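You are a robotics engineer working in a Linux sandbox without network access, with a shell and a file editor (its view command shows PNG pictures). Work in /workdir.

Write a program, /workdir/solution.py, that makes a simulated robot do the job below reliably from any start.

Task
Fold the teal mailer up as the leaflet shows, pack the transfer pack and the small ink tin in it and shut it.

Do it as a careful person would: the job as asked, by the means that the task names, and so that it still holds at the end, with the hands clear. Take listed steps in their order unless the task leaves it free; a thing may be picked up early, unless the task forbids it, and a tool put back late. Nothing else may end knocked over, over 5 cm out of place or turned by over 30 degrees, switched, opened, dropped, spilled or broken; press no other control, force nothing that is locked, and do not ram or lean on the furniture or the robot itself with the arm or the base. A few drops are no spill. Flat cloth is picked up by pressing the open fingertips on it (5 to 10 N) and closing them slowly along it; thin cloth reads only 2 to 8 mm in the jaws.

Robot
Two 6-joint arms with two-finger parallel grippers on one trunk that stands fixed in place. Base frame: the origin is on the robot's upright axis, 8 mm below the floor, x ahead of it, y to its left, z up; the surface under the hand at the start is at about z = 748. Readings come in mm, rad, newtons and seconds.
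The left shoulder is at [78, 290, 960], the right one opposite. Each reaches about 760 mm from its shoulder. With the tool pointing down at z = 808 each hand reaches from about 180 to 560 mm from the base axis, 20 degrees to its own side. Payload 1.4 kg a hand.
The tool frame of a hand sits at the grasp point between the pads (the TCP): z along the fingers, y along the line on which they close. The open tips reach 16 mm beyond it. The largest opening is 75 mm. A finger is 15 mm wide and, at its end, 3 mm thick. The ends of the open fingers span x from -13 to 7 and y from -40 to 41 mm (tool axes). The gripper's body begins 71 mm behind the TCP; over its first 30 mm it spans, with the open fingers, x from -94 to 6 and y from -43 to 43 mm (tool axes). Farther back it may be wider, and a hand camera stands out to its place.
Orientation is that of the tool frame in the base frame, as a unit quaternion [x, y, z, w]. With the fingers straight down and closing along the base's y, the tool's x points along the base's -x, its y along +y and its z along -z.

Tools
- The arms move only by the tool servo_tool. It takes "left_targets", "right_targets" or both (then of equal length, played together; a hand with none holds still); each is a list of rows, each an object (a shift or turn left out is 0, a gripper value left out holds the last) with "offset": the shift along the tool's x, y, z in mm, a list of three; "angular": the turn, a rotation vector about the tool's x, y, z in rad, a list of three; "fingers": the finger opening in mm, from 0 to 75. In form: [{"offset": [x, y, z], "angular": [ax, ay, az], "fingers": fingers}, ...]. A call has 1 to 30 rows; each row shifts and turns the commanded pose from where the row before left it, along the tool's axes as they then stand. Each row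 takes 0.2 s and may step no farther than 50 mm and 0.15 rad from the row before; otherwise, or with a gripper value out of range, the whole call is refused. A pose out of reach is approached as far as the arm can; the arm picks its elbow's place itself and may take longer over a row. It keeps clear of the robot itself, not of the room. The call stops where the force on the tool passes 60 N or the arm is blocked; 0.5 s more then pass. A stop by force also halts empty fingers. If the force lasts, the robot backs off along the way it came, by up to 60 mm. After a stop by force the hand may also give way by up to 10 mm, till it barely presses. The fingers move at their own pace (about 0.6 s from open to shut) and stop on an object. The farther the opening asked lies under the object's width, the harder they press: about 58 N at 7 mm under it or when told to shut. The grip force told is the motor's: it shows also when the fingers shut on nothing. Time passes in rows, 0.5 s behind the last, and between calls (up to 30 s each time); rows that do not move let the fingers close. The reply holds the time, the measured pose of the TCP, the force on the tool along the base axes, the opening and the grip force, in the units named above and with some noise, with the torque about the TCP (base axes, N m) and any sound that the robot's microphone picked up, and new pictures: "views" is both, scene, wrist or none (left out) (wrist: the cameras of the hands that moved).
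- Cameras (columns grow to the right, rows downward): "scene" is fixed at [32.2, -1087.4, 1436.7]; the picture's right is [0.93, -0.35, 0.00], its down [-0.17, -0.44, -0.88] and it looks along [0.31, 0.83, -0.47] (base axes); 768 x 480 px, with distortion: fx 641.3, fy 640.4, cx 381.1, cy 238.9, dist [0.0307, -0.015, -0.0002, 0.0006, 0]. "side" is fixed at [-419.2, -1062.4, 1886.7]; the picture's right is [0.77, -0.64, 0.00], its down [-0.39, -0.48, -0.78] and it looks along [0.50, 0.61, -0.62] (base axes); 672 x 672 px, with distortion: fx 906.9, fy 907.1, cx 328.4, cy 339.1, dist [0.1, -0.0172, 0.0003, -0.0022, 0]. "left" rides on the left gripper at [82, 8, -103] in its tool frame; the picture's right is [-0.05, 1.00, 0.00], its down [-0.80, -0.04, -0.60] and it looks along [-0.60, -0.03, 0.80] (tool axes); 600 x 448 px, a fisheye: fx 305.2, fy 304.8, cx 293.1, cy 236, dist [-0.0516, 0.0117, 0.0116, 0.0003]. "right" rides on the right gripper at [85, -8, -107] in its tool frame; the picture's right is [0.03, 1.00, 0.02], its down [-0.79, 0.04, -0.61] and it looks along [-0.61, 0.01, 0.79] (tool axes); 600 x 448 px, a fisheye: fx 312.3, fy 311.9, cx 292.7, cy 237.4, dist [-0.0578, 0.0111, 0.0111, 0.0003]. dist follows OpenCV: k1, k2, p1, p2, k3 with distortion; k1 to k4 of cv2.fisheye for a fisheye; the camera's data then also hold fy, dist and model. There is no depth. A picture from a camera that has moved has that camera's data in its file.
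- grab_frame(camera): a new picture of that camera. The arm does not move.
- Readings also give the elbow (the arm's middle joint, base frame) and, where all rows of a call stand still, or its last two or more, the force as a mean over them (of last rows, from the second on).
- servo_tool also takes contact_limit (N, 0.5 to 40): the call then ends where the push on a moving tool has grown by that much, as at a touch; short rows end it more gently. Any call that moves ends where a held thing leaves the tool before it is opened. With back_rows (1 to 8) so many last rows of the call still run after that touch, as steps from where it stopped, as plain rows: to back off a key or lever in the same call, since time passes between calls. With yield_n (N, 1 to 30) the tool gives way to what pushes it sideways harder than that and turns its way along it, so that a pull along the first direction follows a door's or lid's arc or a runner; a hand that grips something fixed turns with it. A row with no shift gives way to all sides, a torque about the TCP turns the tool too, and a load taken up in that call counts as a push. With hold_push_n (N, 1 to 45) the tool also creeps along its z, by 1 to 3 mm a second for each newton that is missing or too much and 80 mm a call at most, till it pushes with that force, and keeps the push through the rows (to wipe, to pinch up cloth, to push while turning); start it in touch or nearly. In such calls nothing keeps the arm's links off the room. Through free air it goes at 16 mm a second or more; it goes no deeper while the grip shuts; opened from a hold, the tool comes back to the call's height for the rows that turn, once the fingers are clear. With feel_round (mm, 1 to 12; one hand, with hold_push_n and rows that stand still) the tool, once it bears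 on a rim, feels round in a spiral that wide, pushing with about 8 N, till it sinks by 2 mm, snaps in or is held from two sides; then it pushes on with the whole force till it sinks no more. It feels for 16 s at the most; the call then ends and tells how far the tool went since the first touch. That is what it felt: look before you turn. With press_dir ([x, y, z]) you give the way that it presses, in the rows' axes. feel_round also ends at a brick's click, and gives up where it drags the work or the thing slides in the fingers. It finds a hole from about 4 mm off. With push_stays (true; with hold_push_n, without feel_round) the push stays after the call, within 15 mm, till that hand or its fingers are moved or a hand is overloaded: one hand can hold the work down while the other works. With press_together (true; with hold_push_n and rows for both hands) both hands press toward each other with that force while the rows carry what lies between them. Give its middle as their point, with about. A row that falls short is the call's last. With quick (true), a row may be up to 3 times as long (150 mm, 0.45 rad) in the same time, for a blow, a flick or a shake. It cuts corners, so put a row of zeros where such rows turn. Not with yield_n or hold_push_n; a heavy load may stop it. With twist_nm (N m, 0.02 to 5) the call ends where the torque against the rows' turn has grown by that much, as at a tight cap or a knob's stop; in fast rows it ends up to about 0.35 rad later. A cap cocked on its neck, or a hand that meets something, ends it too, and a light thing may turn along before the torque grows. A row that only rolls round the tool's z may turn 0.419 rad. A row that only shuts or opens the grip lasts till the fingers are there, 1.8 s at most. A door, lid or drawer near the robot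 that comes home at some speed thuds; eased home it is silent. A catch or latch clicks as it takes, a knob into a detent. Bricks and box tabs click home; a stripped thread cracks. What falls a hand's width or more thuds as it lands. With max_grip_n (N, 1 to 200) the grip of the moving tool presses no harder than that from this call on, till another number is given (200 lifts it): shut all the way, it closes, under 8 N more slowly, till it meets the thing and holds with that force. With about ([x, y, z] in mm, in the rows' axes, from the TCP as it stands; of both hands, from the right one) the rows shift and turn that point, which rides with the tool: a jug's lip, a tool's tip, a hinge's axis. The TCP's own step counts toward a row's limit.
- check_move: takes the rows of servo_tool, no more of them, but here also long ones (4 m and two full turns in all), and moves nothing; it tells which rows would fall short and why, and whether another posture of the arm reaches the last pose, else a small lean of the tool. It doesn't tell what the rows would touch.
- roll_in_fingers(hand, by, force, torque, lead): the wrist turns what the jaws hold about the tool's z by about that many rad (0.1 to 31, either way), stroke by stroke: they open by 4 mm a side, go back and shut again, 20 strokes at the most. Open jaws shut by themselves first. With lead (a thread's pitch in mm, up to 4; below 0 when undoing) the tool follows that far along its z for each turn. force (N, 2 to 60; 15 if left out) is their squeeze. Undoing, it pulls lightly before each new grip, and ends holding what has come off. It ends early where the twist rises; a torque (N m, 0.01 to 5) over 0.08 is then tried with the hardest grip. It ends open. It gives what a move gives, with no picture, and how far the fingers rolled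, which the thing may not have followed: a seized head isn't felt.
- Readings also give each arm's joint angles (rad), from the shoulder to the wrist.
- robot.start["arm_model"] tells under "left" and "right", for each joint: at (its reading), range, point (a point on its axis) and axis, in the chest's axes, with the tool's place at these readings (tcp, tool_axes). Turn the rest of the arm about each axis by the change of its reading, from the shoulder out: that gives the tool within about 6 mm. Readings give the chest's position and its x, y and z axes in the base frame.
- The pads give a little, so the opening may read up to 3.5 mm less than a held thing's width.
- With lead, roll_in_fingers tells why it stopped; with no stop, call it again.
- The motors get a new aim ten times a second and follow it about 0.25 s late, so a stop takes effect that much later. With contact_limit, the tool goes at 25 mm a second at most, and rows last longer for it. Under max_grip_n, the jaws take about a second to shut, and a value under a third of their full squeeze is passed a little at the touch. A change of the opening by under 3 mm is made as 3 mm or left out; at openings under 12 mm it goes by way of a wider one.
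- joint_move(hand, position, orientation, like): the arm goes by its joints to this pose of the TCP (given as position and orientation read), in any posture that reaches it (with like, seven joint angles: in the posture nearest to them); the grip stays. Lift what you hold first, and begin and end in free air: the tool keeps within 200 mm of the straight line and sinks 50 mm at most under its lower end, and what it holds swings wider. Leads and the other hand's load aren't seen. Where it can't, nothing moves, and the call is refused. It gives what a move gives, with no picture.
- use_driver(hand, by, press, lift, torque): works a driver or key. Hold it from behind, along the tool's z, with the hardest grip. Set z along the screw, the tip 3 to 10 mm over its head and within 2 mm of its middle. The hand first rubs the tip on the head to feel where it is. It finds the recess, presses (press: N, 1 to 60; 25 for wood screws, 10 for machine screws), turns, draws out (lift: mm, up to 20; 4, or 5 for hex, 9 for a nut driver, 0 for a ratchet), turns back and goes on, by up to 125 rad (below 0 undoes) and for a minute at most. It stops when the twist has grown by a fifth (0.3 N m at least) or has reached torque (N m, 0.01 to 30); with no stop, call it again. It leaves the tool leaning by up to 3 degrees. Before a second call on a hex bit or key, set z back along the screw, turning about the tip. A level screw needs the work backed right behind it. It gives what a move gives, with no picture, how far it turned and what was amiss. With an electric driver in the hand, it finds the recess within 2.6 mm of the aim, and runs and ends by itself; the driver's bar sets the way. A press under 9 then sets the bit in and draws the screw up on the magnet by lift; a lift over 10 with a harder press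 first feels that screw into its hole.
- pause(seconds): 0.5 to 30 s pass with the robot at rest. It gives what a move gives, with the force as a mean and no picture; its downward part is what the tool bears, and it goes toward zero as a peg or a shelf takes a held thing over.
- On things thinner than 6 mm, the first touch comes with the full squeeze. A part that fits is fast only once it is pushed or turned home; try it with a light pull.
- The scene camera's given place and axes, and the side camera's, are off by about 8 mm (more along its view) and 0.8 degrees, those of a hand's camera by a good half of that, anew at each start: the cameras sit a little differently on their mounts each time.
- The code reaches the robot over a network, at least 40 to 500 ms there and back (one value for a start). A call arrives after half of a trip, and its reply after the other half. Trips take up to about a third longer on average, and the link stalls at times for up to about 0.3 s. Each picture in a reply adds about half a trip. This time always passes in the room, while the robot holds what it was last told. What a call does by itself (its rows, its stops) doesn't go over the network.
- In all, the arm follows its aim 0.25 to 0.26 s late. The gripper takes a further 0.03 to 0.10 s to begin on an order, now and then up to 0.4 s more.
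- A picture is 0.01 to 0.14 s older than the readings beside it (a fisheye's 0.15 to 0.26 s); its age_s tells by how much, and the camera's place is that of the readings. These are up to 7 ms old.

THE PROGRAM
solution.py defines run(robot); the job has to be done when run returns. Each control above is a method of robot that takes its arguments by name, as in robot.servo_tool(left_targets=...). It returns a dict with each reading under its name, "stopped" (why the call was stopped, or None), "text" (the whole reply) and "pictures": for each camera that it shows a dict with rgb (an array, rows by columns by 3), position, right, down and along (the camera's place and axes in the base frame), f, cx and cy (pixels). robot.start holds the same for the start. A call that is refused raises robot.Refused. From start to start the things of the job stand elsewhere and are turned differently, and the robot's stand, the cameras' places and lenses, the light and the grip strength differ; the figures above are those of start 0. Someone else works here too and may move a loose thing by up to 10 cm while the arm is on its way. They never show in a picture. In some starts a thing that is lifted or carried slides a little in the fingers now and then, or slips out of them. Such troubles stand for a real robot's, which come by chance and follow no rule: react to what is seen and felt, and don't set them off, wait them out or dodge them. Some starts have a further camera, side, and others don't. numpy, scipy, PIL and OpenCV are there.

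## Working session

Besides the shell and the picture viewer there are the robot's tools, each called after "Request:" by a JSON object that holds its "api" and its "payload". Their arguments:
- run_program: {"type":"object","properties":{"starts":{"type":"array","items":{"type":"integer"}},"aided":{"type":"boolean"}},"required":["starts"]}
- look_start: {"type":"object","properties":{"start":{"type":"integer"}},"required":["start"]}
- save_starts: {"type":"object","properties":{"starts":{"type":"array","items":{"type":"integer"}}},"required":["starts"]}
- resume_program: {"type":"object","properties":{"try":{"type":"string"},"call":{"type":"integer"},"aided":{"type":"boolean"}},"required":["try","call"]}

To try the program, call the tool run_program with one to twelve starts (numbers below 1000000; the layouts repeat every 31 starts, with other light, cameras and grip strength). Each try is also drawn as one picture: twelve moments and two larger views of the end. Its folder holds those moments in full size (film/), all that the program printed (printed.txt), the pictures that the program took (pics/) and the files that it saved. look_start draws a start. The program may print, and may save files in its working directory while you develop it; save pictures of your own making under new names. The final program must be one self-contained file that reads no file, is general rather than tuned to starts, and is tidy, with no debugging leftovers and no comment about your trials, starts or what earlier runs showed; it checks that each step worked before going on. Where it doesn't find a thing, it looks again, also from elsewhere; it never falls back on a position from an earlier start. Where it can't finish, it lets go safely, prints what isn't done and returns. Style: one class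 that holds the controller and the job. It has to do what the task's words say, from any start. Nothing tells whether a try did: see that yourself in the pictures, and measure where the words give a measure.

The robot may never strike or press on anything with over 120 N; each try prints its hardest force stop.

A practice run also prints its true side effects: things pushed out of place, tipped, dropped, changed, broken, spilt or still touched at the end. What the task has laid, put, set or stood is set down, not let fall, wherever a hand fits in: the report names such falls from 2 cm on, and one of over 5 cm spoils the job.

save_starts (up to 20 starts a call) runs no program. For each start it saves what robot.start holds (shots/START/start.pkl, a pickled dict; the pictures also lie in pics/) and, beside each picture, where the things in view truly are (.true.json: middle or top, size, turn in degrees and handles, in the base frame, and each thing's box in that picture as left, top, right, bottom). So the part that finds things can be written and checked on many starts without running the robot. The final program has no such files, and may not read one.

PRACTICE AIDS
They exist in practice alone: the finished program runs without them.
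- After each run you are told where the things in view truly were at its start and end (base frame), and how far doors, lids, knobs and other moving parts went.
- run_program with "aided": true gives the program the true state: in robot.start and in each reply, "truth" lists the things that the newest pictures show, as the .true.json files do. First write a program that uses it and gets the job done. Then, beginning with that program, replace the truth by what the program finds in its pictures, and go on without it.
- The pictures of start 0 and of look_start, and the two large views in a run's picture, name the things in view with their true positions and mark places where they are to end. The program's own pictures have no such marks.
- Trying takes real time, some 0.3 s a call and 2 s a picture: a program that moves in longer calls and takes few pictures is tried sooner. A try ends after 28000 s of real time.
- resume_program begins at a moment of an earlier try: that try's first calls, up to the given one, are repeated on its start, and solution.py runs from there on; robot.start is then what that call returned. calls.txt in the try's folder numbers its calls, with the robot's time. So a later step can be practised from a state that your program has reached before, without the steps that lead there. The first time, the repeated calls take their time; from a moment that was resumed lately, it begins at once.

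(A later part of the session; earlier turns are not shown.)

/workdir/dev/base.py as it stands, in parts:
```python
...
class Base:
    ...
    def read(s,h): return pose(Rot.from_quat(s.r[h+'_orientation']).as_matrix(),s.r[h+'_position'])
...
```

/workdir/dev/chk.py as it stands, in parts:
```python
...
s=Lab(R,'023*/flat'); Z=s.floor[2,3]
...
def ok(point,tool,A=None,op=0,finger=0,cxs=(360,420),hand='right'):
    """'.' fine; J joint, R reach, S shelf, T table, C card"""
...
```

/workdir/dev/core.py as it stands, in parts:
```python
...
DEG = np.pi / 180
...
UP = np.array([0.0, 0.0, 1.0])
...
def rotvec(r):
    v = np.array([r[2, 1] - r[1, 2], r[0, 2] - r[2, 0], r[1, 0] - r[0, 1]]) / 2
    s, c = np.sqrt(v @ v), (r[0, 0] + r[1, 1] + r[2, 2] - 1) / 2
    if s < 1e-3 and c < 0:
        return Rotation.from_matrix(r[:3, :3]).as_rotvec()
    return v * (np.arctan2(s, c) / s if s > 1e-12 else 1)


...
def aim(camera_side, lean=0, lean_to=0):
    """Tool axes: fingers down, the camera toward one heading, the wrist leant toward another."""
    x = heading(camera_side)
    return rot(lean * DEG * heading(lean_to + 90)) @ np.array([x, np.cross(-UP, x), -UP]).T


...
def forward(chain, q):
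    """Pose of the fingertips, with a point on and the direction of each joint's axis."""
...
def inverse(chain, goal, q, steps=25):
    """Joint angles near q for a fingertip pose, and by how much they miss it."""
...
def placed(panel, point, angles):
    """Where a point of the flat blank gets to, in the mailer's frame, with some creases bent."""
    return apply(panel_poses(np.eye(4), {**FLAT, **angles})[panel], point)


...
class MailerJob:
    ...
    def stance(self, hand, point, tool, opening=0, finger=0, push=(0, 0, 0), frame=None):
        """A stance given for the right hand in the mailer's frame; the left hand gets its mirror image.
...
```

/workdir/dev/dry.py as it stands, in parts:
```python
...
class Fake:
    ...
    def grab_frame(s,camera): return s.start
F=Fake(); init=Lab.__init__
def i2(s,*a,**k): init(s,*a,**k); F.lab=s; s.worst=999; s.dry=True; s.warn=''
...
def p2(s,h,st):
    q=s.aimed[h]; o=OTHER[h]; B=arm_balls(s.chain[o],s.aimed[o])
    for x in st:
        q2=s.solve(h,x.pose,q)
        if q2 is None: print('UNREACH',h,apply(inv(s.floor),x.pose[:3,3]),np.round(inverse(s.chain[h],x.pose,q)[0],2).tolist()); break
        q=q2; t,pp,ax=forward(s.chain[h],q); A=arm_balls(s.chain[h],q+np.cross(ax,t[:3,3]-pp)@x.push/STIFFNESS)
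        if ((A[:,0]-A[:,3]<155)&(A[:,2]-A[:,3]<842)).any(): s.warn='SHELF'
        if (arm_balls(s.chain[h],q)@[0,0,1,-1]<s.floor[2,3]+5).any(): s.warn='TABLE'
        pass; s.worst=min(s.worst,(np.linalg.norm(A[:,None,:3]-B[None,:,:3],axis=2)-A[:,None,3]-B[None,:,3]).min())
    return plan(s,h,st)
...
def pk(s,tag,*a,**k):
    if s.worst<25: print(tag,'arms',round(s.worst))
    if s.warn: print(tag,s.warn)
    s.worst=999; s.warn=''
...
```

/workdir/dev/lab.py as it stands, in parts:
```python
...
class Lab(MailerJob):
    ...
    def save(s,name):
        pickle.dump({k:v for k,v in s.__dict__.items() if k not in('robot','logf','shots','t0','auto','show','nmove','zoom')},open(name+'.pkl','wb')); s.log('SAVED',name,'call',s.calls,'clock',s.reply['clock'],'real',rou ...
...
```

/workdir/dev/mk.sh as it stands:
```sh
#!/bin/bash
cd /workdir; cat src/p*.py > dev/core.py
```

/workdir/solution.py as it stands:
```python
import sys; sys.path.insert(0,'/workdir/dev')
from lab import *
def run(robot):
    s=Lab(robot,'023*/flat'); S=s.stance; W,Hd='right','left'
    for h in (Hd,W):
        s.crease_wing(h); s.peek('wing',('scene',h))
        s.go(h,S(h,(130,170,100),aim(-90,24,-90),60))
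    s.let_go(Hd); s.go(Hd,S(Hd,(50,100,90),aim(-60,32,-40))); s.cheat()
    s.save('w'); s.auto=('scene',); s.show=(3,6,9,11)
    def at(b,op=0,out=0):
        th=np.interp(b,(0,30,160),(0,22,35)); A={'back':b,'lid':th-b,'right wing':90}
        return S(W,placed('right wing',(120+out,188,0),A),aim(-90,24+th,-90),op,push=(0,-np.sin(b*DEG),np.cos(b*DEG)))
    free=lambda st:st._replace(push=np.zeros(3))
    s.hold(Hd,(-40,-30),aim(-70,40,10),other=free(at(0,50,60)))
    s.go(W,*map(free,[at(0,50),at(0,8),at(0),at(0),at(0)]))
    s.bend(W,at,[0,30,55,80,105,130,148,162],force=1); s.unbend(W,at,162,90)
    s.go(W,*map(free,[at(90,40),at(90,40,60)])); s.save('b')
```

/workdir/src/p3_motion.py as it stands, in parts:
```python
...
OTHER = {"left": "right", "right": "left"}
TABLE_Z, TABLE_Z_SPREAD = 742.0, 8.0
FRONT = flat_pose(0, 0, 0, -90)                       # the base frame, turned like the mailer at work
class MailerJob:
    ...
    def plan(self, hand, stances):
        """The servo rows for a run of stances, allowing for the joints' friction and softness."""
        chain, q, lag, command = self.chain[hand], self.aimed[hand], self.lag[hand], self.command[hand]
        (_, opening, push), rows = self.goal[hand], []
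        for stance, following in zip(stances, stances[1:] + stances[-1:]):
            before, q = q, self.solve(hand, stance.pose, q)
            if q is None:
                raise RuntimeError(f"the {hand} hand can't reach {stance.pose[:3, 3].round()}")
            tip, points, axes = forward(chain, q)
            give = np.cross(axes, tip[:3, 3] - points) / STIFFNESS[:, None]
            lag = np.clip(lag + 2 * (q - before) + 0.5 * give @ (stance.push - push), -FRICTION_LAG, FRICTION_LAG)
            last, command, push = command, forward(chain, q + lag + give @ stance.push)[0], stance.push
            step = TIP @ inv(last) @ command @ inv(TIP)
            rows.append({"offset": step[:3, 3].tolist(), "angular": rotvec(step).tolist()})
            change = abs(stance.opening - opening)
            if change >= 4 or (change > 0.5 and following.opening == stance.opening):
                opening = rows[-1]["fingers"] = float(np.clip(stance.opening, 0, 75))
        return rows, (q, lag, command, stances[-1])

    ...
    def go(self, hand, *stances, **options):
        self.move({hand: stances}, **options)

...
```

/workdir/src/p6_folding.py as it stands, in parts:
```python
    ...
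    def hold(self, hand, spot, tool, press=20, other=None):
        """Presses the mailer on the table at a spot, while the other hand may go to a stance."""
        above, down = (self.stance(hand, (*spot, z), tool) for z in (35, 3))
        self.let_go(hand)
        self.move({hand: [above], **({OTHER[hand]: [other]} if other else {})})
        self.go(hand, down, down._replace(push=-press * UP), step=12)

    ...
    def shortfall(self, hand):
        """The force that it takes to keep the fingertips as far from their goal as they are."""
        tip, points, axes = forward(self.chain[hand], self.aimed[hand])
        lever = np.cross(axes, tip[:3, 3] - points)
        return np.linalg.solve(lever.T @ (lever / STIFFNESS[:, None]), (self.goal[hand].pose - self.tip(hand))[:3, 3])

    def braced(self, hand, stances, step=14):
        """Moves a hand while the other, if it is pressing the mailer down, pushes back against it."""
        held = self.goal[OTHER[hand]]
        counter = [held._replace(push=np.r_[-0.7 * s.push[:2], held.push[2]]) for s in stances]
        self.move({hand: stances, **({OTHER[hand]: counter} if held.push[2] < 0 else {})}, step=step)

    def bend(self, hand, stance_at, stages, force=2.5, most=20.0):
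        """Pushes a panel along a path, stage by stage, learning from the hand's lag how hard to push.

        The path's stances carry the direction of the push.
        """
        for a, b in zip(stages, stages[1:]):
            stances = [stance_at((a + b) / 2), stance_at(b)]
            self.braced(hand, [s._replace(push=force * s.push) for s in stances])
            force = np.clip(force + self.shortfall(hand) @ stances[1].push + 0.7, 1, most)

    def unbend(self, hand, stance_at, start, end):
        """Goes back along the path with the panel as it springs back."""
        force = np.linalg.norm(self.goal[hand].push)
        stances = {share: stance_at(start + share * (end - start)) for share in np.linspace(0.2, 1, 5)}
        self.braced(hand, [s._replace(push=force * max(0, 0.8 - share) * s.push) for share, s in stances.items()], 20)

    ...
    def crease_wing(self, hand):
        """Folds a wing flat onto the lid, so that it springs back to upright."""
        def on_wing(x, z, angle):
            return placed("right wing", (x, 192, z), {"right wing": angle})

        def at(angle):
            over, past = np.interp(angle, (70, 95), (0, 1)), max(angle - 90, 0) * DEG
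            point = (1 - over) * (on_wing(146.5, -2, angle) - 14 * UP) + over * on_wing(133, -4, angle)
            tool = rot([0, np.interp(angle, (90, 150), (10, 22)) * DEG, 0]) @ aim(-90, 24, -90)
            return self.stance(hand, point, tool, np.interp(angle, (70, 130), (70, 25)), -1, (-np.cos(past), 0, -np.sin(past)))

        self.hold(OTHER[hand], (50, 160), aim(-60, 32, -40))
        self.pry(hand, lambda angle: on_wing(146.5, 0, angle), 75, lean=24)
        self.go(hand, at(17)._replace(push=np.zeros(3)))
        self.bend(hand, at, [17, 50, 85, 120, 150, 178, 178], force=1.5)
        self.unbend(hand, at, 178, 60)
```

```bash
cd /workdir && cat > dev/c6.py <<'E'
from chk import *
print(s.chain['right']['range'].round(2).tolist())
cxs=(350,370,390,410)
for lean in(20,25,30,35,40):
    print(lean,*[ok((x,y,z),rot([0,a*DEG,0])@aim(-90,lean,-90),op=op,finger=-1,cxs=cxs).ljust(8) for y in (192,184) for x,z,a,op in((150,30,6,60),(146,0,6,60),(106,52,6,60),(92,41,10,55),(55,25,22,25),(50,5,22,25))])
E
python3 dev/c6.py
```

```text
[[-2.58, 3.02], [-1.54, 2.06], [0.03, 3.05], [-1.54, 1.54], [0.03, 3.11], [-2.06, 2.06]]
20 ....     ....     ...R     ...R     ....     ....     ....     ....     ...R     ...R     ....     ....    
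25 ....     ....     ....     ....     ....     ....     ....     ....     ....     ....     ....     ....    
30 ....     ....     ....     ....     ....     ....     ....     ....     ....     ....     ....     ....    
35 ....     ....     ....     ....     ....     ....     ....     ....     ....     ....     ....     ....    
40 ....     ....     ....     ....     ....     ....     ....     ....     ....     ....     ....     ....    
```

```bash
cd /workdir && sed -i 's/aim(-90, 24, -90)/aim(-90, 30, -90)/; s/lean=24/lean=30/' src/p6_folding.py && sed -i 's/aim(-90,24/aim(-90,30/g' solution.py && python3 dev/dry.py
```

```text
wing arms 21
2 hold arms 18
3 run arms 14
4 braced arms 13
5 braced arms 22
6 braced arms 21
7 braced arms 20
8 braced arms 22
9 braced arms 23
10 braced arms 25
11 braced arms 21
dry ok
```

```bash
cd /workdir && sed -i 's/(50, 160), aim(-60, 32, -40)/(55, 160), aim(-60, 34, -35)/' src/p6_folding.py && sed -i 's/(-40,-30),aim(-70,40,10)/(-35,-30),aim(-60,44,0)/' solution.py && python3 dev/dry.py
```

```text
6 braced arms 21
7 braced arms 13
8 braced arms 14
9 braced arms 24
11 braced arms 16
12 run arms 22
dry ok
```

```bash
cd /workdir && python3 - <<'E'
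t=open('dev/dry.py').read()
t=t.replace("        pass; s.worst=min(s.worst,(np.linalg.norm(A[:,None,:3]-B[None,:,:3],axis=2)-A[:,None,3]-B[None,:,3]).min())",
"""        D=np.linalg.norm(A[:,None,:3]-B[None,:,:3],axis=2)-A[:,None,3]-B[None,:,3]
        if D.min()<s.worst: s.worst=D.min(); s.pair=(h,*[BN[i] for i in np.unravel_index(D.argmin(),D.shape)])""")
t=t.replace("print(tag,'arms',round(s.worst))","print(tag,'arms',round(s.worst),*s.pair)").replace("F=Fake();","BN=['fore']*7+['wrist']+['rail']*6+['body']*3+['cam']*3\nF=Fake();")
open('dev/dry.py','w').write(t)
E
python3 dev/dry.py
```

```text
6 braced arms 21 right rail rail
7 braced arms 13 right rail rail
8 braced arms 14 right rail rail
9 braced arms 24 right rail rail
11 braced arms 16 right rail rail
12 run arms 22 right rail rail
dry ok
```

```bash
cd /workdir && sed -i 's/(-35,-30),aim(-60,44,0)/(-40,-30),aim(-100,44,-5)/' solution.py && python3 dev/dry.py
```

```text
dry ok
```

Request:
{"api": "resume_program", "payload": {"try": "023_start8", "call": 82, "aided": true}}

```text
start 8: the program crashed; ended at 175 s after 50 calls; force stops 0; side effects: order box is still touched; order box right dust is still touched; picture: runs/038_start8/film.png
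truly, at the start (base frame, mm): teal mailer middle [378.0, -43.0, 740.0], turned -82.0 degrees; transfer pack middle [332.0, 269.0, 748.0], turned -17.0 degrees; teal mailer inside top [382.0, -43.0, 742.0], turned -82.0 degrees; small ink tin middle [333.0, -390.0, 749.0], turned 147.0 degrees; teal mailer left wall top middle [356.0, 125.0, 740.0], turned to 0.0 degrees (shut 90.0, open 0.0); teal mailer left outer wall middle [361.0, 90.0, 740.0], turned to 0.0 degrees (shut 90.0, open 0.0); teal mailer left inner wall middle [352.0, 159.0, 740.0], turned to 0.0 degrees (shut 90.0, open 0.0); teal mailer left front ear middle [271.0, 71.0, 740.0], turned to -0.0 degrees (shut 90.0, open 0.0); teal mailer right front ear middle [304.0, -182.0, 740.0], turned to -0.0 degrees (shut 90.0, open 0.0); teal mailer left back ear middle [453.0, 95.0, 740.0], turned to 0.0 degrees (shut 90.0, open 0.0); teal mailer front wall middle [286.0, -56.0, 740.0], turned to 0.0 degrees (shut 90.0, open 0.0); teal mailer right outer wall middle [396.0, -177.0, 740.0], turned to 0.0 degrees (shut 90.0, open 0.0); teal mailer right wall top middle [401.0, -212.0, 740.0], turned to 0.0 degrees (shut 90.0, open 0.0); teal mailer right inner wall middle [405.0, -246.0, 740.0], turned to 0.0 degrees (shut 90.0, open 0.0); teal mailer back wall middle [471.0, -31.0, 740.0], turned to -0.0 degrees (shut 90.0, open 0.0); teal mailer right back ear middle [486.0, -158.0, 740.0], turned to 0.0 degrees (shut 90.0, open 0.0)
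truly, at the end (base frame, mm): teal mailer middle [383.0, -6.0, 746.0], turned -101.0 degrees; transfer pack middle [332.0, 270.0, 748.0], turned -17.0 degrees; teal mailer inside top [387.0, -7.0, 747.0], turned -101.0 degrees; small ink tin middle [333.0, -390.0, 749.0], turned 147.0 degrees; teal mailer right lid wing middle [483.0, -121.0, 864.0], turned to 86.6 degrees (shut 90.0, open 0.0); teal mailer front wall middle [292.0, 13.0, 741.0], turned to 3.7 degrees (shut 90.0, open 0.0); teal mailer back wall middle [457.0, -21.0, 779.0], turned to 59.9 degrees (shut 90.0, open 0.0); teal mailer right outer wall middle [357.0, -138.0, 746.0], turned to 0.3 degrees (shut 90.0, open 0.0); teal mailer lid middle [516.0, -32.0, 845.0], turned to -24.4 degrees (shut 90.0, open 0.0); teal mailer right back ear middle [431.0, -145.0, 778.0], turned to 0.1 degrees (shut 90.0, open 0.0); teal mailer right front ear middle [268.0, -113.0, 741.0], turned to 0.1 degrees (shut 90.0, open 0.0); teal mailer right wall top middle [350.0, -172.0, 746.0], turned to 0.1 degrees (shut 90.0, open 0.0); teal mailer tuck flap middle [582.0, -45.0, 901.0], turned to 0.0 degrees (shut 90.0, open 0.0); teal mailer right inner wall middle [343.0, -206.0, 747.0], turned to -0.0 degrees (shut 90.0, open 0.0); teal mailer left outer wall middle [410.0, 127.0, 746.0], turned to 0.2 degrees (shut 90.0, open 0.0); teal mailer left front ear middle [319.0, 137.0, 741.0], turned to 0.5 degrees (shut 90.0, open 0.0)
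truly, parts that move: teal mailer left wall top turns from 90 (shut) to 0 (open) degrees: 0 at the start, 0 to 0.1 on the way, 0.1 at the end; teal mailer left outer wall turns from 90 (shut) to 0 (open) degrees: 0 at the start, 0 to 1.5 on the way, 0.2 at the end; teal mailer left inner wall turns from 90 (shut) to 0 (open) degrees: 0 at the start, 0 to 0 on the way, 0 at the end; teal mailer left front ear turns from 90 (shut) to 0 (open) degrees: -0 at the start, -0 to 0.5 on the way, 0.5 at the end; teal mailer right front ear turns from 90 (shut) to 0 (open) degrees: -0 at the start, -0 to 0.1 on the way, 0.1 at the end; teal mailer left back ear turns from 90 (shut) to 0 (open) degrees: 0 at the start, 0 to 0.1 on the way, 0.1 at the end; teal mailer front wall turns from 90 (shut) to 0 (open) degrees: 0 at the start, 0 to 8.1 on the way, 3.7 at the end; teal mailer right outer wall turns from 90 (shut) to 0 (open) degrees: 0 at the start, 0 to 1.5 on the way, 0.3 at the end
Traceback (most recent call last):
  File "solution.py", line 16, in run
    s.bend(W,at,[0,30,55,80,105,130,148,162],force=1); s.unbend(W,at,162,90)
    ~~~~~~^^^^^^^^^^^^^^^^^^^^^^^^^^^^^^^^^^^^^^^^^^^
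  File "/workdir/dev/core.py", line 710, in bend
    self.braced(hand, [s._replace(push=force * s.push) for s in stances])
    ~~~~~~~~~~~^^^^^^^^^^^^^^^^^^^^^^^^^^^^^^^^^^^^^^^^^^^^^^^^^^^^^^^^^^
  File "/workdir/dev/core.py", line 701, in braced
    self.move({hand: stances, **({OTHER[hand]: counter} if held.push[2] < 0 else {})}, step=step)
    ~~~~~~~~~^^^^^^^^^^^^^^^^^^^^^^^^^^^^^^^^^^^^^^^^^^^^^^^^^^^^^^^^^^^^^^^^^^^^^^^^^^^^^^^^^^^^
  File "/workdir/dev/lab.py", line 32, in move
    try: super().move(*a,**k)
         ~~~~~~~~~~~~^^^^^^^^
  File "/workdir/dev/core.py", line 548, in move
    raise RuntimeError(f"a move was cut short ({trouble})")
RuntimeError: a move was cut short (stopped in row 4 (left hand): the arm was blocked; the commanded pose is now the measured one)
```

```bash
cd /workdir && ./L
```

```text
/workdir/runs/038_start8
wing | Lw=95 | box[0 0 1] l[85 190 34] e[-1 -2 -4] f[-2 7 -1] w70 r[55 155 0] e[0 -5 -3] f[3 -3 22]
wing | Lw=93 Rw=95 | box[3 0 1] yaw1 l[53 155 -4] e[-2 -5 -7] f[1 -1 21] r[85 193 36] e[-1 1 -3] f[0 0 -1] w70
SAVED w call 116 clock 157.8 real 50
1 hold | Rw=95 | box[-1 0 1] l[-40 -31 33] e[0 -1 -2] f[0 -1 2] r[92 187 86] e[0 -1 -2] f[3 -8 1] w51
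2 hold | Rw=95 | box[0 0 0] l[-38 -36 -3] e[2 -6 -6] f[1 0 19] r[92 187 87] e[0 -1 -1] f[2 -5 -1] w51
3 run | Rw=89 | box[0 0 0] l[-38 -36 -3] e[2 -6 -6] f[3 -1 19] r[91 187 27] e[-1 -1 -1] f[1 -2 0] w2
4 braced | B=21 F=1 lid=1 Rw=89 | box[0 -1 1] yaw-1 tilt1 l[-38 -37 -2] e[2 -7 -5] f[2 0 18] r[92 167 74] e[0 2 -7] f[-2 6 -5] w2
5 braced | B=29 F=8 lid=-11 Lo=2 Ro=2 Rw=90 | box[1 -2 9] yaw-1 tilt8 l[-36 -34 3] e[4 -4 0] f[3 -4 18] r[93 151 109] e[1 7 5] f[-1 8 -6] w2
6 braced | B=59 F=3 lid=-33 Lo=1 Ro=1 Rw=90 | box[3 -5 4] yaw-3 tilt3 l[-37 -37 0] e[3 -7 -3] f[1 -5 15] r[99 120 116] e[7 4 0] f[0 10 -4] w2
7 braced | B=88 F=1 lid=-55 Lo=1 Ro=1 Rw=90 | box[2 -5 0] yaw-3 l[-36 -37 -2] e[4 -7 -5] f[0 -7 16] r[99 88 117] e[7 1 0] f[1 8 6] w2
8 braced | B=60 F=4 lid=-24 Rw=87 | box[-3 -22 6] yaw-8 tilt4 l[-42 -41 9] e[0 0 0] f[-1 -1 2] r[105 83 130] e[0 0 0] f[-1 2 -2] w2
    try: super().move(*a,**k)
         ~~~~~~~~~~~~^^^^^^^^
  File "/workdir/dev/core.py", line 548, in move
    raise RuntimeError(f"a move was cut short ({trouble})")
RuntimeError: a move was cut short (stopped in row 4 (left hand): the arm was blocked; the commanded pose is now the measured one)
```

View /workdir/v/m.png

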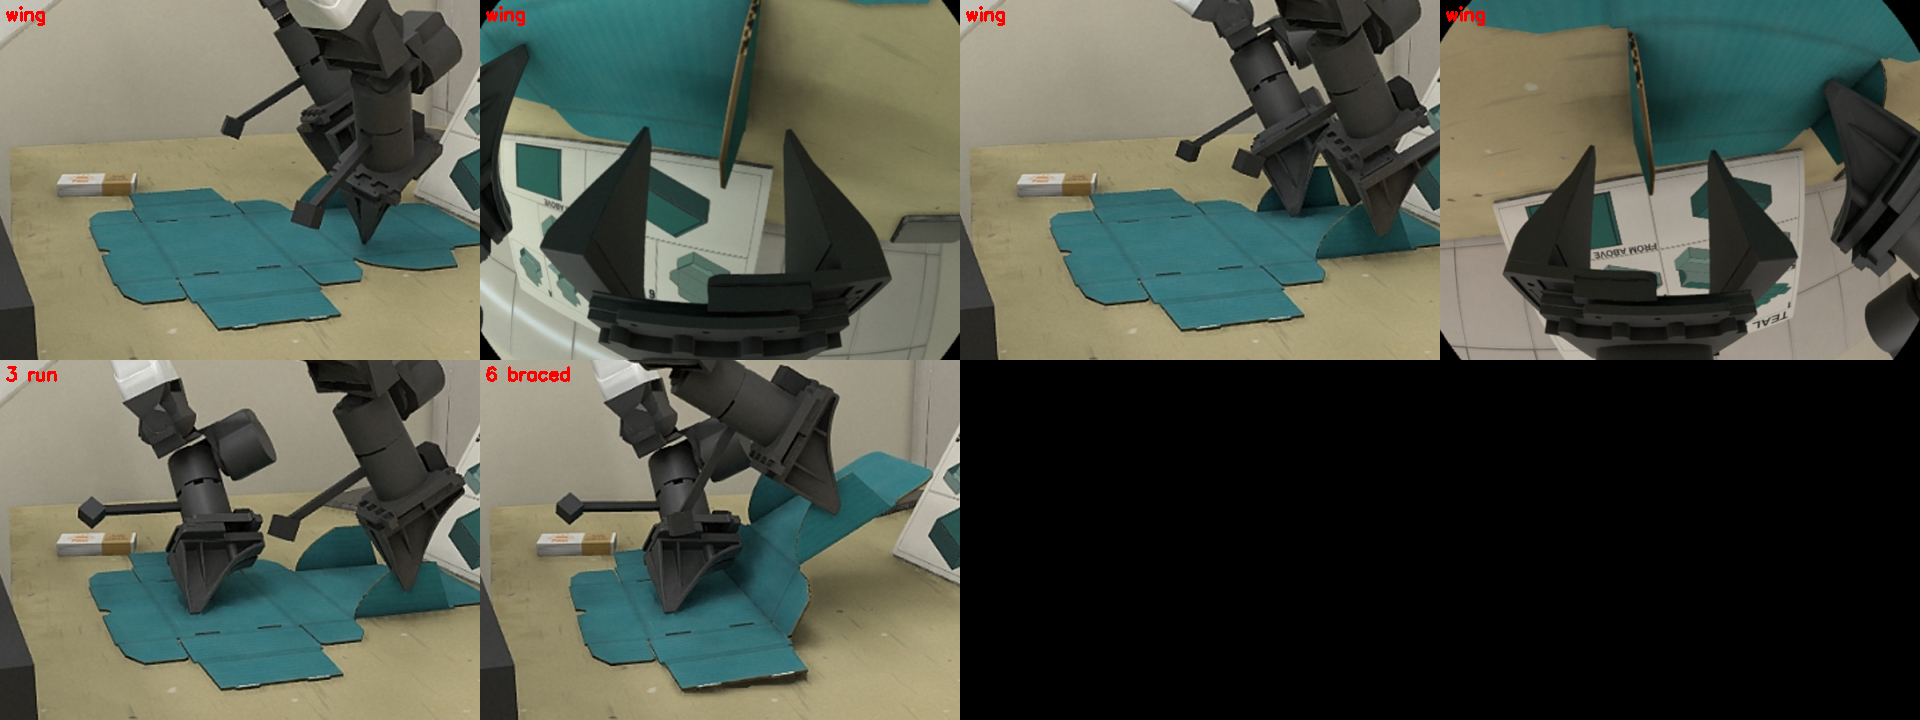

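```bash
cd /workdir && cat > dev/c6.py <<'E'
from chk import *
def off(h,p,t,push):
    st=s.stance(h,p,t,push=push); ch=s.chain[h]; q=inverse(ch,s.stance(h,(100,0,100),aim(-70)).pose,s.aimed[h],60)[0]; q=inverse(ch,st.pose,q,60)[0]
    T,P,A=forward(ch,q); dq=np.cross(A,T[:3,3]-P)@st.push/STIFFNESS; C=forward(ch,q+dq)[0]
    print(((C-T)@inv(TIP))[:3,3],np.linalg.norm(((C-T)@inv(TIP))[:3,3]).round(),np.linalg.norm(rotvec(inv(T)@C)).round(3),dq.round(3).tolist())
for f in(0,5,7,9): off('left',(-40,-30,3),aim(-100,44,-5),(0,f,-20))
for f in(0,5): off('left',(35,35,3),aim(-70,40,10),(0,-f,-20))
off('right',(22,-6,6),rot([22*DEG,0,0])@aim(0,42,0),(0,0,-20))
off('left',(55,160,3),aim(-60,34,-35),(0,0,-20))
E
python3 dev/c6.py; tail -3 runs/038_start8/calls.txt | cut -c1-400
```

```text
[-40.4  46.7 -69.7] 93.0 0.261 [0.0, 0.105, 0.056, 0.081, 0.138, -0.043]
[-11.8  43.7 -63.9] 78.0 0.226 [-0.02, 0.093, 0.035, 0.03, 0.172, -0.041]
[ -0.2  42.9 -61. ] 75.0 0.223 [-0.028, 0.088, 0.026, 0.01, 0.185, -0.04]
[ 11.3  42.2 -57.8] 72.0 0.226 [-0.036, 0.084, 0.017, -0.01, 0.199, -0.039]
[-27.4  32.2 -67.1] 79.0 0.179 [0.0, 0.107, 0.05, -0.022, 0.136, -0.04]
[-54.1  33.8 -69.6] 94.0 0.244 [0.016, 0.12, 0.07, 0.039, 0.119, -0.035]
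[-74.2 -57.8 -68.8] 117.0 0.359 [0.0, 0.101, 0.066, 0.182, 0.026, 0.024]
[-72.5  40.  -92.7] 124.0 0.307 [0.0, 0.135, 0.077, 0.093, 0.058, -0.015]
130 172.9 s grab_frame
131 174.8 s servo_tool
132 174.8 s grab_frame
```

```bash
cd /workdir && python3 - <<'E'
t=open('src/p3_motion.py').read()
t=t.replace("""            last, command, push = command, forward(chain, q + lag + give @ stance.push)[0], stance.push
""","""            strain = give @ stance.push
            strain *= MOST_STRAIN / max(np.abs(strain).max(), MOST_STRAIN)
            last, command, push = command, forward(chain, q + lag + strain)[0], stance.push
""").replace("TABLE_Z, TABLE_Z_SPREAD","MOST_STRAIN = 0.155                                   # rad that a joint's aim may lie beyond its place\nTABLE_Z, TABLE_Z_SPREAD",1)
open('src/p3_motion.py','w').write(t)
t=open('src/p6_folding.py').read()
t=t.replace("force=2.5, most=20.0):","force=2.5, most=20.0, weight=lambda angle: 0):")
t=t.replace("""            stances = [stance_at((a + b) / 2), stance_at(b)]
            self.braced(hand, [s._replace(push=force * s.push) for s in stances])
            force = np.clip(force + self.shortfall(hand) @ stances[1].push + 0.7, 1, most)
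""","""            stances = [(angle, stance_at(angle)) for angle in ((a + b) / 2, b)]
            self.braced(hand, [s._replace(push=force * s.push - weight(angle) * UP) for angle, s in stances])
            force = np.clip(force + self.shortfall(hand) @ stance_at(b).push + 0.7, 1, most)
""")
open('src/p6_folding.py','w').write(t)
E
cat > solution.py <<'E'
import sys; sys.path.insert(0,'/workdir/dev')
from lab import *
def run(robot):
    s=Lab(robot,'038*/w'); S=s.stance; W,Hd='right','left'
    s.auto=('scene',); s.show=(7,9,10,12)
    def at(b,op=0,out=0):
        th=np.interp(b,(0,45,100),(0,36,44)); A={'back':b,'lid':th-b,'right wing':90}
        return S(W,placed('right wing',(120+out,188,0),A),aim(-90,22+th,-90),op,push=(0,-np.sin(b*DEG),np.cos(b*DEG)))
    free=lambda st:st._replace(push=np.zeros(3))
    s.hold(Hd,(-35,-20),aim(-80,40,-15),press=17,other=free(at(0,50,60)))
    s.go(W,*map(free,[at(0,50),at(0,8),at(0),at(0),at(0)]))
    s.bend(W,at,[0,30,55,80,105,130,148,160],force=1,weight=lambda b:np.interp(b,(60,95),(0,10))); s.unbend(W,at,160,90)
    s.go(W,*map(free,[at(90,40),at(90,40,60)])); s.save('b')
E
python3 dev/dry.py
```

```text
UNREACH right [ 92. 188.  88.] [0.37, 1.05, 0.77, 0.96, 1.72, 0.39]
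RuntimeError("the right hand can't reach [ 579. -110.  832.]") [('run', 10), ('hold', 686), ('move', 32), ('move', 541), ('p2', 41), ('plan', 516)]
```

```bash
cd /workdir && sed -i 's/aim(-90,22+th/aim(-90,26+th/; s/(0,36,44)/(0,34,40)/' solution.py && python3 dev/dry.py
```

```text
6 braced arms 18 right rail rail
7 braced arms 25 right rail rail
dry ok
```

Request:
{"api": "resume_program", "payload": {"try": "038_start8", "call": 116, "aided": true}}

```text
start 8: the program ran to its end; ended at 183 s after 24 calls; force stops 0; side effects: order box is still touched; picture: runs/039_start8/film.png
truly, at the start (base frame, mm): teal mailer middle [378.0, -43.0, 740.0], turned -82.0 degrees; transfer pack middle [332.0, 269.0, 748.0], turned -17.0 degrees; teal mailer inside top [382.0, -43.0, 742.0], turned -82.0 degrees; small ink tin middle [333.0, -390.0, 749.0], turned 147.0 degrees; teal mailer left wall top middle [356.0, 125.0, 740.0], turned to 0.0 degrees (shut 90.0, open 0.0); teal mailer left outer wall middle [361.0, 90.0, 740.0], turned to 0.0 degrees (shut 90.0, open 0.0); teal mailer left inner wall middle [352.0, 159.0, 740.0], turned to 0.0 degrees (shut 90.0, open 0.0); teal mailer left front ear middle [271.0, 71.0, 740.0], turned to -0.0 degrees (shut 90.0, open 0.0); teal mailer right front ear middle [304.0, -182.0, 740.0], turned to -0.0 degrees (shut 90.0, open 0.0); teal mailer left back ear middle [453.0, 95.0, 740.0], turned to 0.0 degrees (shut 90.0, open 0.0); teal mailer front wall middle [286.0, -56.0, 740.0], turned to 0.0 degrees (shut 90.0, open 0.0); teal mailer right outer wall middle [396.0, -177.0, 740.0], turned to 0.0 degrees (shut 90.0, open 0.0); teal mailer right wall top middle [401.0, -212.0, 740.0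], turned to 0.0 degrees (shut 90.0, open 0.0); teal mailer right inner wall middle [405.0, -246.0, 740.0], turned to 0.0 degrees (shut 90.0, open 0.0); teal mailer back wall middle [471.0, -31.0, 740.0], turned to -0.0 degrees (shut 90.0, open 0.0); teal mailer right back ear middle [486.0, -158.0, 740.0], turned to 0.0 degrees (shut 90.0, open 0.0)
truly, at the end (base frame, mm): teal mailer middle [394.0, -13.0, 740.0], turned -100.0 degrees; transfer pack middle [332.0, 270.0, 748.0], turned -17.0 degrees; teal mailer inside top [398.0, -14.0, 742.0], turned -100.0 degrees; small ink tin middle [333.0, -390.0, 749.0], turned 147.0 degrees; teal mailer front wall middle [303.0, 2.0, 741.0], turned to 1.2 degrees (shut 90.0, open 0.0); teal mailer back wall middle [479.0, -28.0, 760.0], turned to 38.8 degrees (shut 90.0, open 0.0); teal mailer right outer wall middle [371.0, -146.0, 741.0], turned to 0.3 degrees (shut 90.0, open 0.0); teal mailer right front ear middle [282.0, -123.0, 741.0], turned to 0.1 degrees (shut 90.0, open 0.0); teal mailer right lid wing middle [536.0, -131.0, 823.0], turned to 88.7 degrees (shut 90.0, open 0.0); teal mailer right wall top middle [366.0, -181.0, 741.0], turned to 0.1 degrees (shut 90.0, open 0.0); teal mailer right back ear middle [457.0, -153.0, 759.0], turned to 0.1 degrees (shut 90.0, open 0.0); teal mailer left outer wall middle [417.0, 120.0, 741.0], turned to 0.4 degrees (shut 90.0, open 0.0); teal mailer left front ear middle [325.0, 128.0, 741.0], turned to 0.0 degrees (shut 90.0, open 0.0); teal mailer lid middle [559.0, -41.0, 800.0], turned to -19.1 degrees (shut 90.0, open 0.0); teal mailer right inner wall middle [360.0, -214.0, 741.0], turned to -0.0 degrees (shut 90.0, open 0.0); teal mailer left back ear middle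 [499.0, 98.0, 759.0], turned to 0.1 degrees (shut 90.0, open 0.0)
truly, parts that move: teal mailer left wall top turns from 90 (shut) to 0 (open) degrees: 0 at the start, 0 to 0.1 on the way, 0.1 at the end; teal mailer left outer wall turns from 90 (shut) to 0 (open) degrees: 0 at the start, 0 to 1.2 on the way, 0.4 at the end; teal mailer left inner wall turns from 90 (shut) to 0 (open) degrees: 0 at the start, 0 to 0 on the way, 0 at the end; teal mailer left front ear turns from 90 (shut) to 0 (open) degrees: -0 at the start, -0 to -0 on the way, 0 at the end; teal mailer right front ear turns from 90 (shut) to 0 (open) degrees: -0 at the start, -0 to 0.1 on the way, 0.1 at the end; teal mailer left back ear turns from 90 (shut) to 0 (open) degrees: 0 at the start, 0 to 0.1 on the way, 0.1 at the end; teal mailer front wall turns from 90 (shut) to 0 (open) degrees: 0 at the start, 0 to 6.6 on the way, 1.2 at the end; teal mailer right outer wall turns from 90 (shut) to 0 (open) degrees: 0 at the start, 0 to 1.2 on the way, 0.3 at the end
```

```bash
cd /workdir && ./L
```

```text
/workdir/runs/039_start8
1 hold | Rw=95 | box[-1 0 1] l[-38 -19 34] e[-3 1 -1] f[0 1 1] r[91 186 87] e[-1 -2 -1] f[1 -5 0] w49
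2 hold | Rw=95 | box[0 0 0] l[-36 -25 -1] e[-1 -5 -4] f[1 1 18] r[91 186 87] e[-1 -2 -1] f[3 -5 -1] w49
3 run | Rw=89 | box[0 0 0] l[-36 -26 -1] e[-1 -6 -4] f[1 0 16] r[90 187 28] e[-2 -1 0] f[1 -2 0] w2
4 braced | B=19 F=1 lid=2 Rw=90 | box[0 0 2] yaw-1 tilt1 l[-36 -26 0] e[-1 -6 -3] f[1 0 18] r[92 166 76] e[0 2 -5] f[-3 8 -6] w2
5 braced | B=36 F=7 lid=-6 Lo=1 Ro=1 Rw=90 | box[0 -1 8] yaw-1 tilt7 l[-34 -23 3] e[1 -3 0] f[2 -1 16] r[91 139 117] e[-1 5 6] f[-1 8 -5] w2
6 braced | B=54 F=1 lid=-16 Rw=89 | box[5 -12 0] yaw-6 l[-34 -35 -1] e[1 -15 -4] f[1 -5 14] r[107 105 112] e[15 0 -11] f[2 9 -4] w2
7 braced | B=72 F=1 lid=-29 Rw=88 | box[4 -12 0] yaw-7 l[-33 -34 -1] e[2 -14 -4] f[0 -7 12] r[107 82 121] e[15 6 -2] f[2 10 4] w2
8 braced | B=84 F=1 lid=-39 Rw=88 | box[4 -12 0] yaw-7 l[-33 -34 0] e[2 -14 -3] f[0 -6 12] r[106 64 123] e[14 13 13] f[2 10 10] w2
9 braced | B=86 F=1 lid=-38 Rw=88 | box[4 -12 0] yaw-7 l[-34 -35 -1] e[1 -15 -4] f[0 -4 15] r[107 59 123] e[15 21 27] f[5 6 16] w2
10 braced | B=85 F=1 lid=-35 Rw=88 | box[4 -12 0] yaw-7 l[-35 -36 -1] e[0 -16 -4] f[1 -4 17] r[106 58 123] e[14 26 39] f[6 7 20] w2
11 braced | B=64 F=1 lid=-24 Rw=89 | box[4 -12 0] yaw-7 l[-37 -39 -1] e[-2 -19 -4] f[1 0 17] r[106 96 118] e[14 2 -6] f[2 -3 -1] w2
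12 run | B=39 F=1 lid=-19 Rw=89 | box[4 -12 0] yaw-7 l[-37 -39 -1] e[-2 -19 -4] f[1 0 17] r[89 57 173] e[-3 2 2] f[-1 2 -2] w40
SAVED b call 140 clock 182.7 real 39
```

View /workdir/v/m.png

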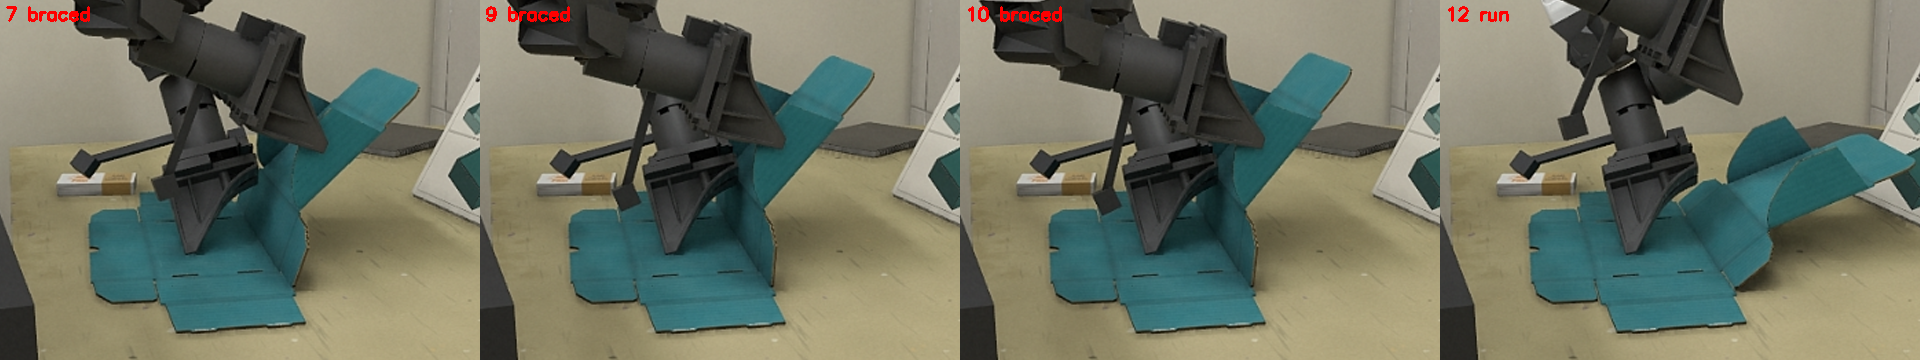

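```bash
cd /workdir && python3 - <<'E'
t=open('solution.py').read()
t=t.replace("push=(0,-np.sin(b*DEG),np.cos(b*DEG))","push=(0,-np.sin(max(b,90)*DEG),np.cos(max(b,90)*DEG))")
t=t.replace("s.hold(Hd,(-35,-20),aim(-80,40,-15),press=17,other=free(at(0,50,60)))","s.hold(Hd,(0,-124),aim(-90,25,0),press=16,other=free(at(0,50,60)))")
t=t.replace("force=1,weight=lambda b:np.interp(b,(60,95),(0,10))","force=3,weight=lambda b:np.interp(b,(60,95),(1,6))")
open('solution.py','w').write(t)
E
python3 dev/dry.py
```

```text
2 hold SHELF
4 braced SHELF
10 braced SHELF
11 braced SHELF
dry ok
```

```bash
cd /workdir && sed -i 's/(0,-124),aim(-90,25,0),press=16/(0,-123),aim(-35,28,10),press=14/' solution.py && python3 dev/dry.py
```

```text
8 braced arms 19 right rail rail
9 braced arms 20 right rail rail
10 braced arms 16 right wrist rail
11 braced arms 13 right rail rail
12 run arms 11 right cam rail
dry ok
```

```bash
cd /workdir && sed -i 's/aim(-35,28,10)/aim(-58,32,12)/' solution.py && python3 dev/dry.py
```

```text
8 braced arms 23 right rail rail
9 braced arms 24 right rail rail
11 braced arms 15 right rail rail
dry ok
```

Request:
{"api": "resume_program", "payload": {"try": "038_start8", "call": 116, "aided": true}}

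```text
start 8: the program ran to its end; ended at 182 s after 24 calls; force stops 0; side effects: none; picture: runs/040_start8/film.png
truly, at the start (base frame, mm): teal mailer middle [378.0, -43.0, 740.0], turned -82.0 degrees; transfer pack middle [332.0, 269.0, 748.0], turned -17.0 degrees; teal mailer inside top [382.0, -43.0, 742.0], turned -82.0 degrees; small ink tin middle [333.0, -390.0, 749.0], turned 147.0 degrees; teal mailer left wall top middle [356.0, 125.0, 740.0], turned to 0.0 degrees (shut 90.0, open 0.0); teal mailer left outer wall middle [361.0, 90.0, 740.0], turned to 0.0 degrees (shut 90.0, open 0.0); teal mailer left inner wall middle [352.0, 159.0, 740.0], turned to 0.0 degrees (shut 90.0, open 0.0); teal mailer left front ear middle [271.0, 71.0, 740.0], turned to -0.0 degrees (shut 90.0, open 0.0); teal mailer right front ear middle [304.0, -182.0, 740.0], turned to -0.0 degrees (shut 90.0, open 0.0); teal mailer left back ear middle [453.0, 95.0, 740.0], turned to 0.0 degrees (shut 90.0, open 0.0); teal mailer front wall middle [286.0, -56.0, 740.0], turned to 0.0 degrees (shut 90.0, open 0.0); teal mailer right outer wall middle [396.0, -177.0, 740.0], turned to 0.0 degrees (shut 90.0, open 0.0); teal mailer right wall top middle [401.0, -212.0, 740.0], turned to 0.0 degrees (shut 90.0, open 0.0); teal mailer right inner wall middle [405.0, -246.0, 740.0], turned to 0.0 degrees (shut 90.0, open 0.0); teal mailer back wall middle [471.0, -31.0, 740.0], turned to -0.0 degrees (shut 90.0, open 0.0); teal mailer right back ear middle [486.0, -158.0, 740.0], turned to 0.0 degrees (shut 90.0, open 0.0)
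truly, at the end (base frame, mm): teal mailer middle [399.0, -12.0, 740.0], turned -97.0 degrees; transfer pack middle [332.0, 270.0, 748.0], turned -17.0 degrees; teal mailer inside top [403.0, -12.0, 742.0], turned -97.0 degrees; small ink tin middle [333.0, -390.0, 749.0], turned 147.0 degrees; teal mailer front wall middle [307.0, -1.0, 741.0], turned to 1.1 degrees (shut 90.0, open 0.0); teal mailer left front ear middle [324.0, 126.0, 741.0], turned to 0.5 degrees (shut 90.0, open 0.0); teal mailer right front ear middle [293.0, -127.0, 741.0], turned to 0.0 degrees (shut 90.0, open 0.0); teal mailer right lid wing middle [547.0, -123.0, 822.0], turned to 88.6 degrees (shut 90.0, open 0.0); teal mailer right back ear middle [468.0, -149.0, 759.0], turned to 0.1 degrees (shut 90.0, open 0.0); teal mailer left outer wall middle [416.0, 122.0, 741.0], turned to 0.2 degrees (shut 90.0, open 0.0); teal mailer back wall middle [485.0, -22.0, 760.0], turned to 37.5 degrees (shut 90.0, open 0.0); teal mailer lid middle [566.0, -32.0, 799.0], turned to -17.5 degrees (shut 90.0, open 0.0); teal mailer right outer wall middle [383.0, -146.0, 741.0], turned to 0.0 degrees (shut 90.0, open 0.0); teal mailer left wall top middle [420.0, 157.0, 741.0], turned to 0.1 degrees (shut 90.0, open 0.0); teal mailer right wall top middle [378.0, -181.0, 741.0], turned to 0.1 degrees (shut 90.0, open 0.0); teal mailer right inner wall middle [374.0, -215.0, 741.0], turned to -0.0 degrees (shut 90.0, open 0.0)
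truly, parts that move: teal mailer left wall top turns from 90 (shut) to 0 (open) degrees: 0 at the start, 0 to 0.1 on the way, 0.1 at the end; teal mailer left outer wall turns from 90 (shut) to 0 (open) degrees: 0 at the start, 0 to 0.6 on the way, 0.2 at the end; teal mailer left inner wall turns from 90 (shut) to 0 (open) degrees: 0 at the start, 0 to 0 on the way, 0 at the end; teal mailer left front ear turns from 90 (shut) to 0 (open) degrees: -0 at the start, -0 to 0.5 on the way, 0.5 at the end; teal mailer right front ear turns from 90 (shut) to 0 (open) degrees: -0 at the start, -0 to -0 on the way, 0 at the end; teal mailer left back ear turns from 90 (shut) to 0 (open) degrees: 0 at the start, 0 to 0.1 on the way, 0.1 at the end; teal mailer front wall turns from 90 (shut) to 0 (open) degrees: 0 at the start, 0 to 10.8 on the way, 1.1 at the end; teal mailer right outer wall turns from 90 (shut) to 0 (open) degrees: 0 at the start, 0 to 0 on the way, 0 at the end
```

```bash
cd /workdir && ./L
```

```text
/workdir/runs/040_start8
1 hold | Lw=93 Rw=95 | box[-1 0 1] l[-1 -122 33] e[-1 1 -2] f[-1 3 0] r[91 186 87] e[-1 -2 -1] f[3 -9 -1] w51
2 hold | Lw=93 Rw=95 | box[-1 0 1] l[2 -127 -2] e[2 -4 -5] f[0 1 14] r[92 186 87] e[0 -2 -1] f[2 -5 0] w51
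3 run | Lw=93 Rw=90 | box[-1 1 1] yaw-1 l[2 -127 -2] e[2 -4 -5] f[0 2 13] r[91 187 26] e[-1 -1 -2] f[1 -3 1] w2
4 braced | B=8 F=4 lid=10 Lw=93 Rw=90 | box[1 -4 8] yaw-2 tilt5 l[3 -126 -1] e[3 -3 -4] f[1 -1 11] r[96 162 75] e[4 -1 -7] f[-1 7 -1] w2
5 braced | B=13 F=7 lid=12 Lw=93 Rw=90 | box[3 -6 19] yaw-3 tilt12 l[4 -125 -1] e[4 -2 -4] f[1 -3 11] r[99 140 116] e[7 6 5] f[1 7 0] w2
6 braced | B=16 F=11 lid=10 Lw=93 Rw=90 | box[10 -7 24] yaw-7 tilt17 l[4 -124 -1] e[4 -1 -4] f[0 -3 9] r[114 118 135] e[22 13 12] f[4 9 2] w2
7 braced | B=70 F=1 lid=-27 Lw=93 Rw=89 | box[15 -9 0] yaw-10 l[7 -127 -1] e[7 -4 -4] f[0 -5 8] r[121 81 119] e[29 5 -5] f[3 10 4] w2
8 braced | B=84 F=1 lid=-37 Lw=93 Rw=89 | box[15 -9 0] yaw-10 l[7 -127 -1] e[7 -4 -4] f[0 -2 10] r[119 64 122] e[27 12 12] f[5 9 10] w2
9 braced | B=85 F=1 lid=-36 Lw=93 Rw=89 | box[15 -9 1] yaw-10 l[7 -127 -2] e[7 -4 -5] f[2 -4 13] r[120 58 121] e[28 20 25] f[7 8 17] w2
10 braced | B=83 F=1 lid=-32 Lw=93 Rw=89 | box[15 -9 1] yaw-10 l[7 -128 -1] e[7 -5 -4] f[1 0 14] r[120 59 121] e[28 26 37] f[8 6 20] w2
11 braced | B=62 F=2 lid=-24 Lw=93 Rw=89 | box[2 -8 8] yaw-4 tilt4 l[5 -131 -2] e[5 -8 -5] f[0 3 14] r[99 101 130] e[7 8 6] f[2 -1 -1] w2
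12 run | B=38 F=1 lid=-18 Rw=89 | box[2 -7 0] yaw-4 l[5 -131 -2] e[5 -8 -5] f[2 3 14] r[90 58 173] e[-2 2 2] f[0 1 -1] w40
SAVED b call 140 clock 181.6 real 47
```

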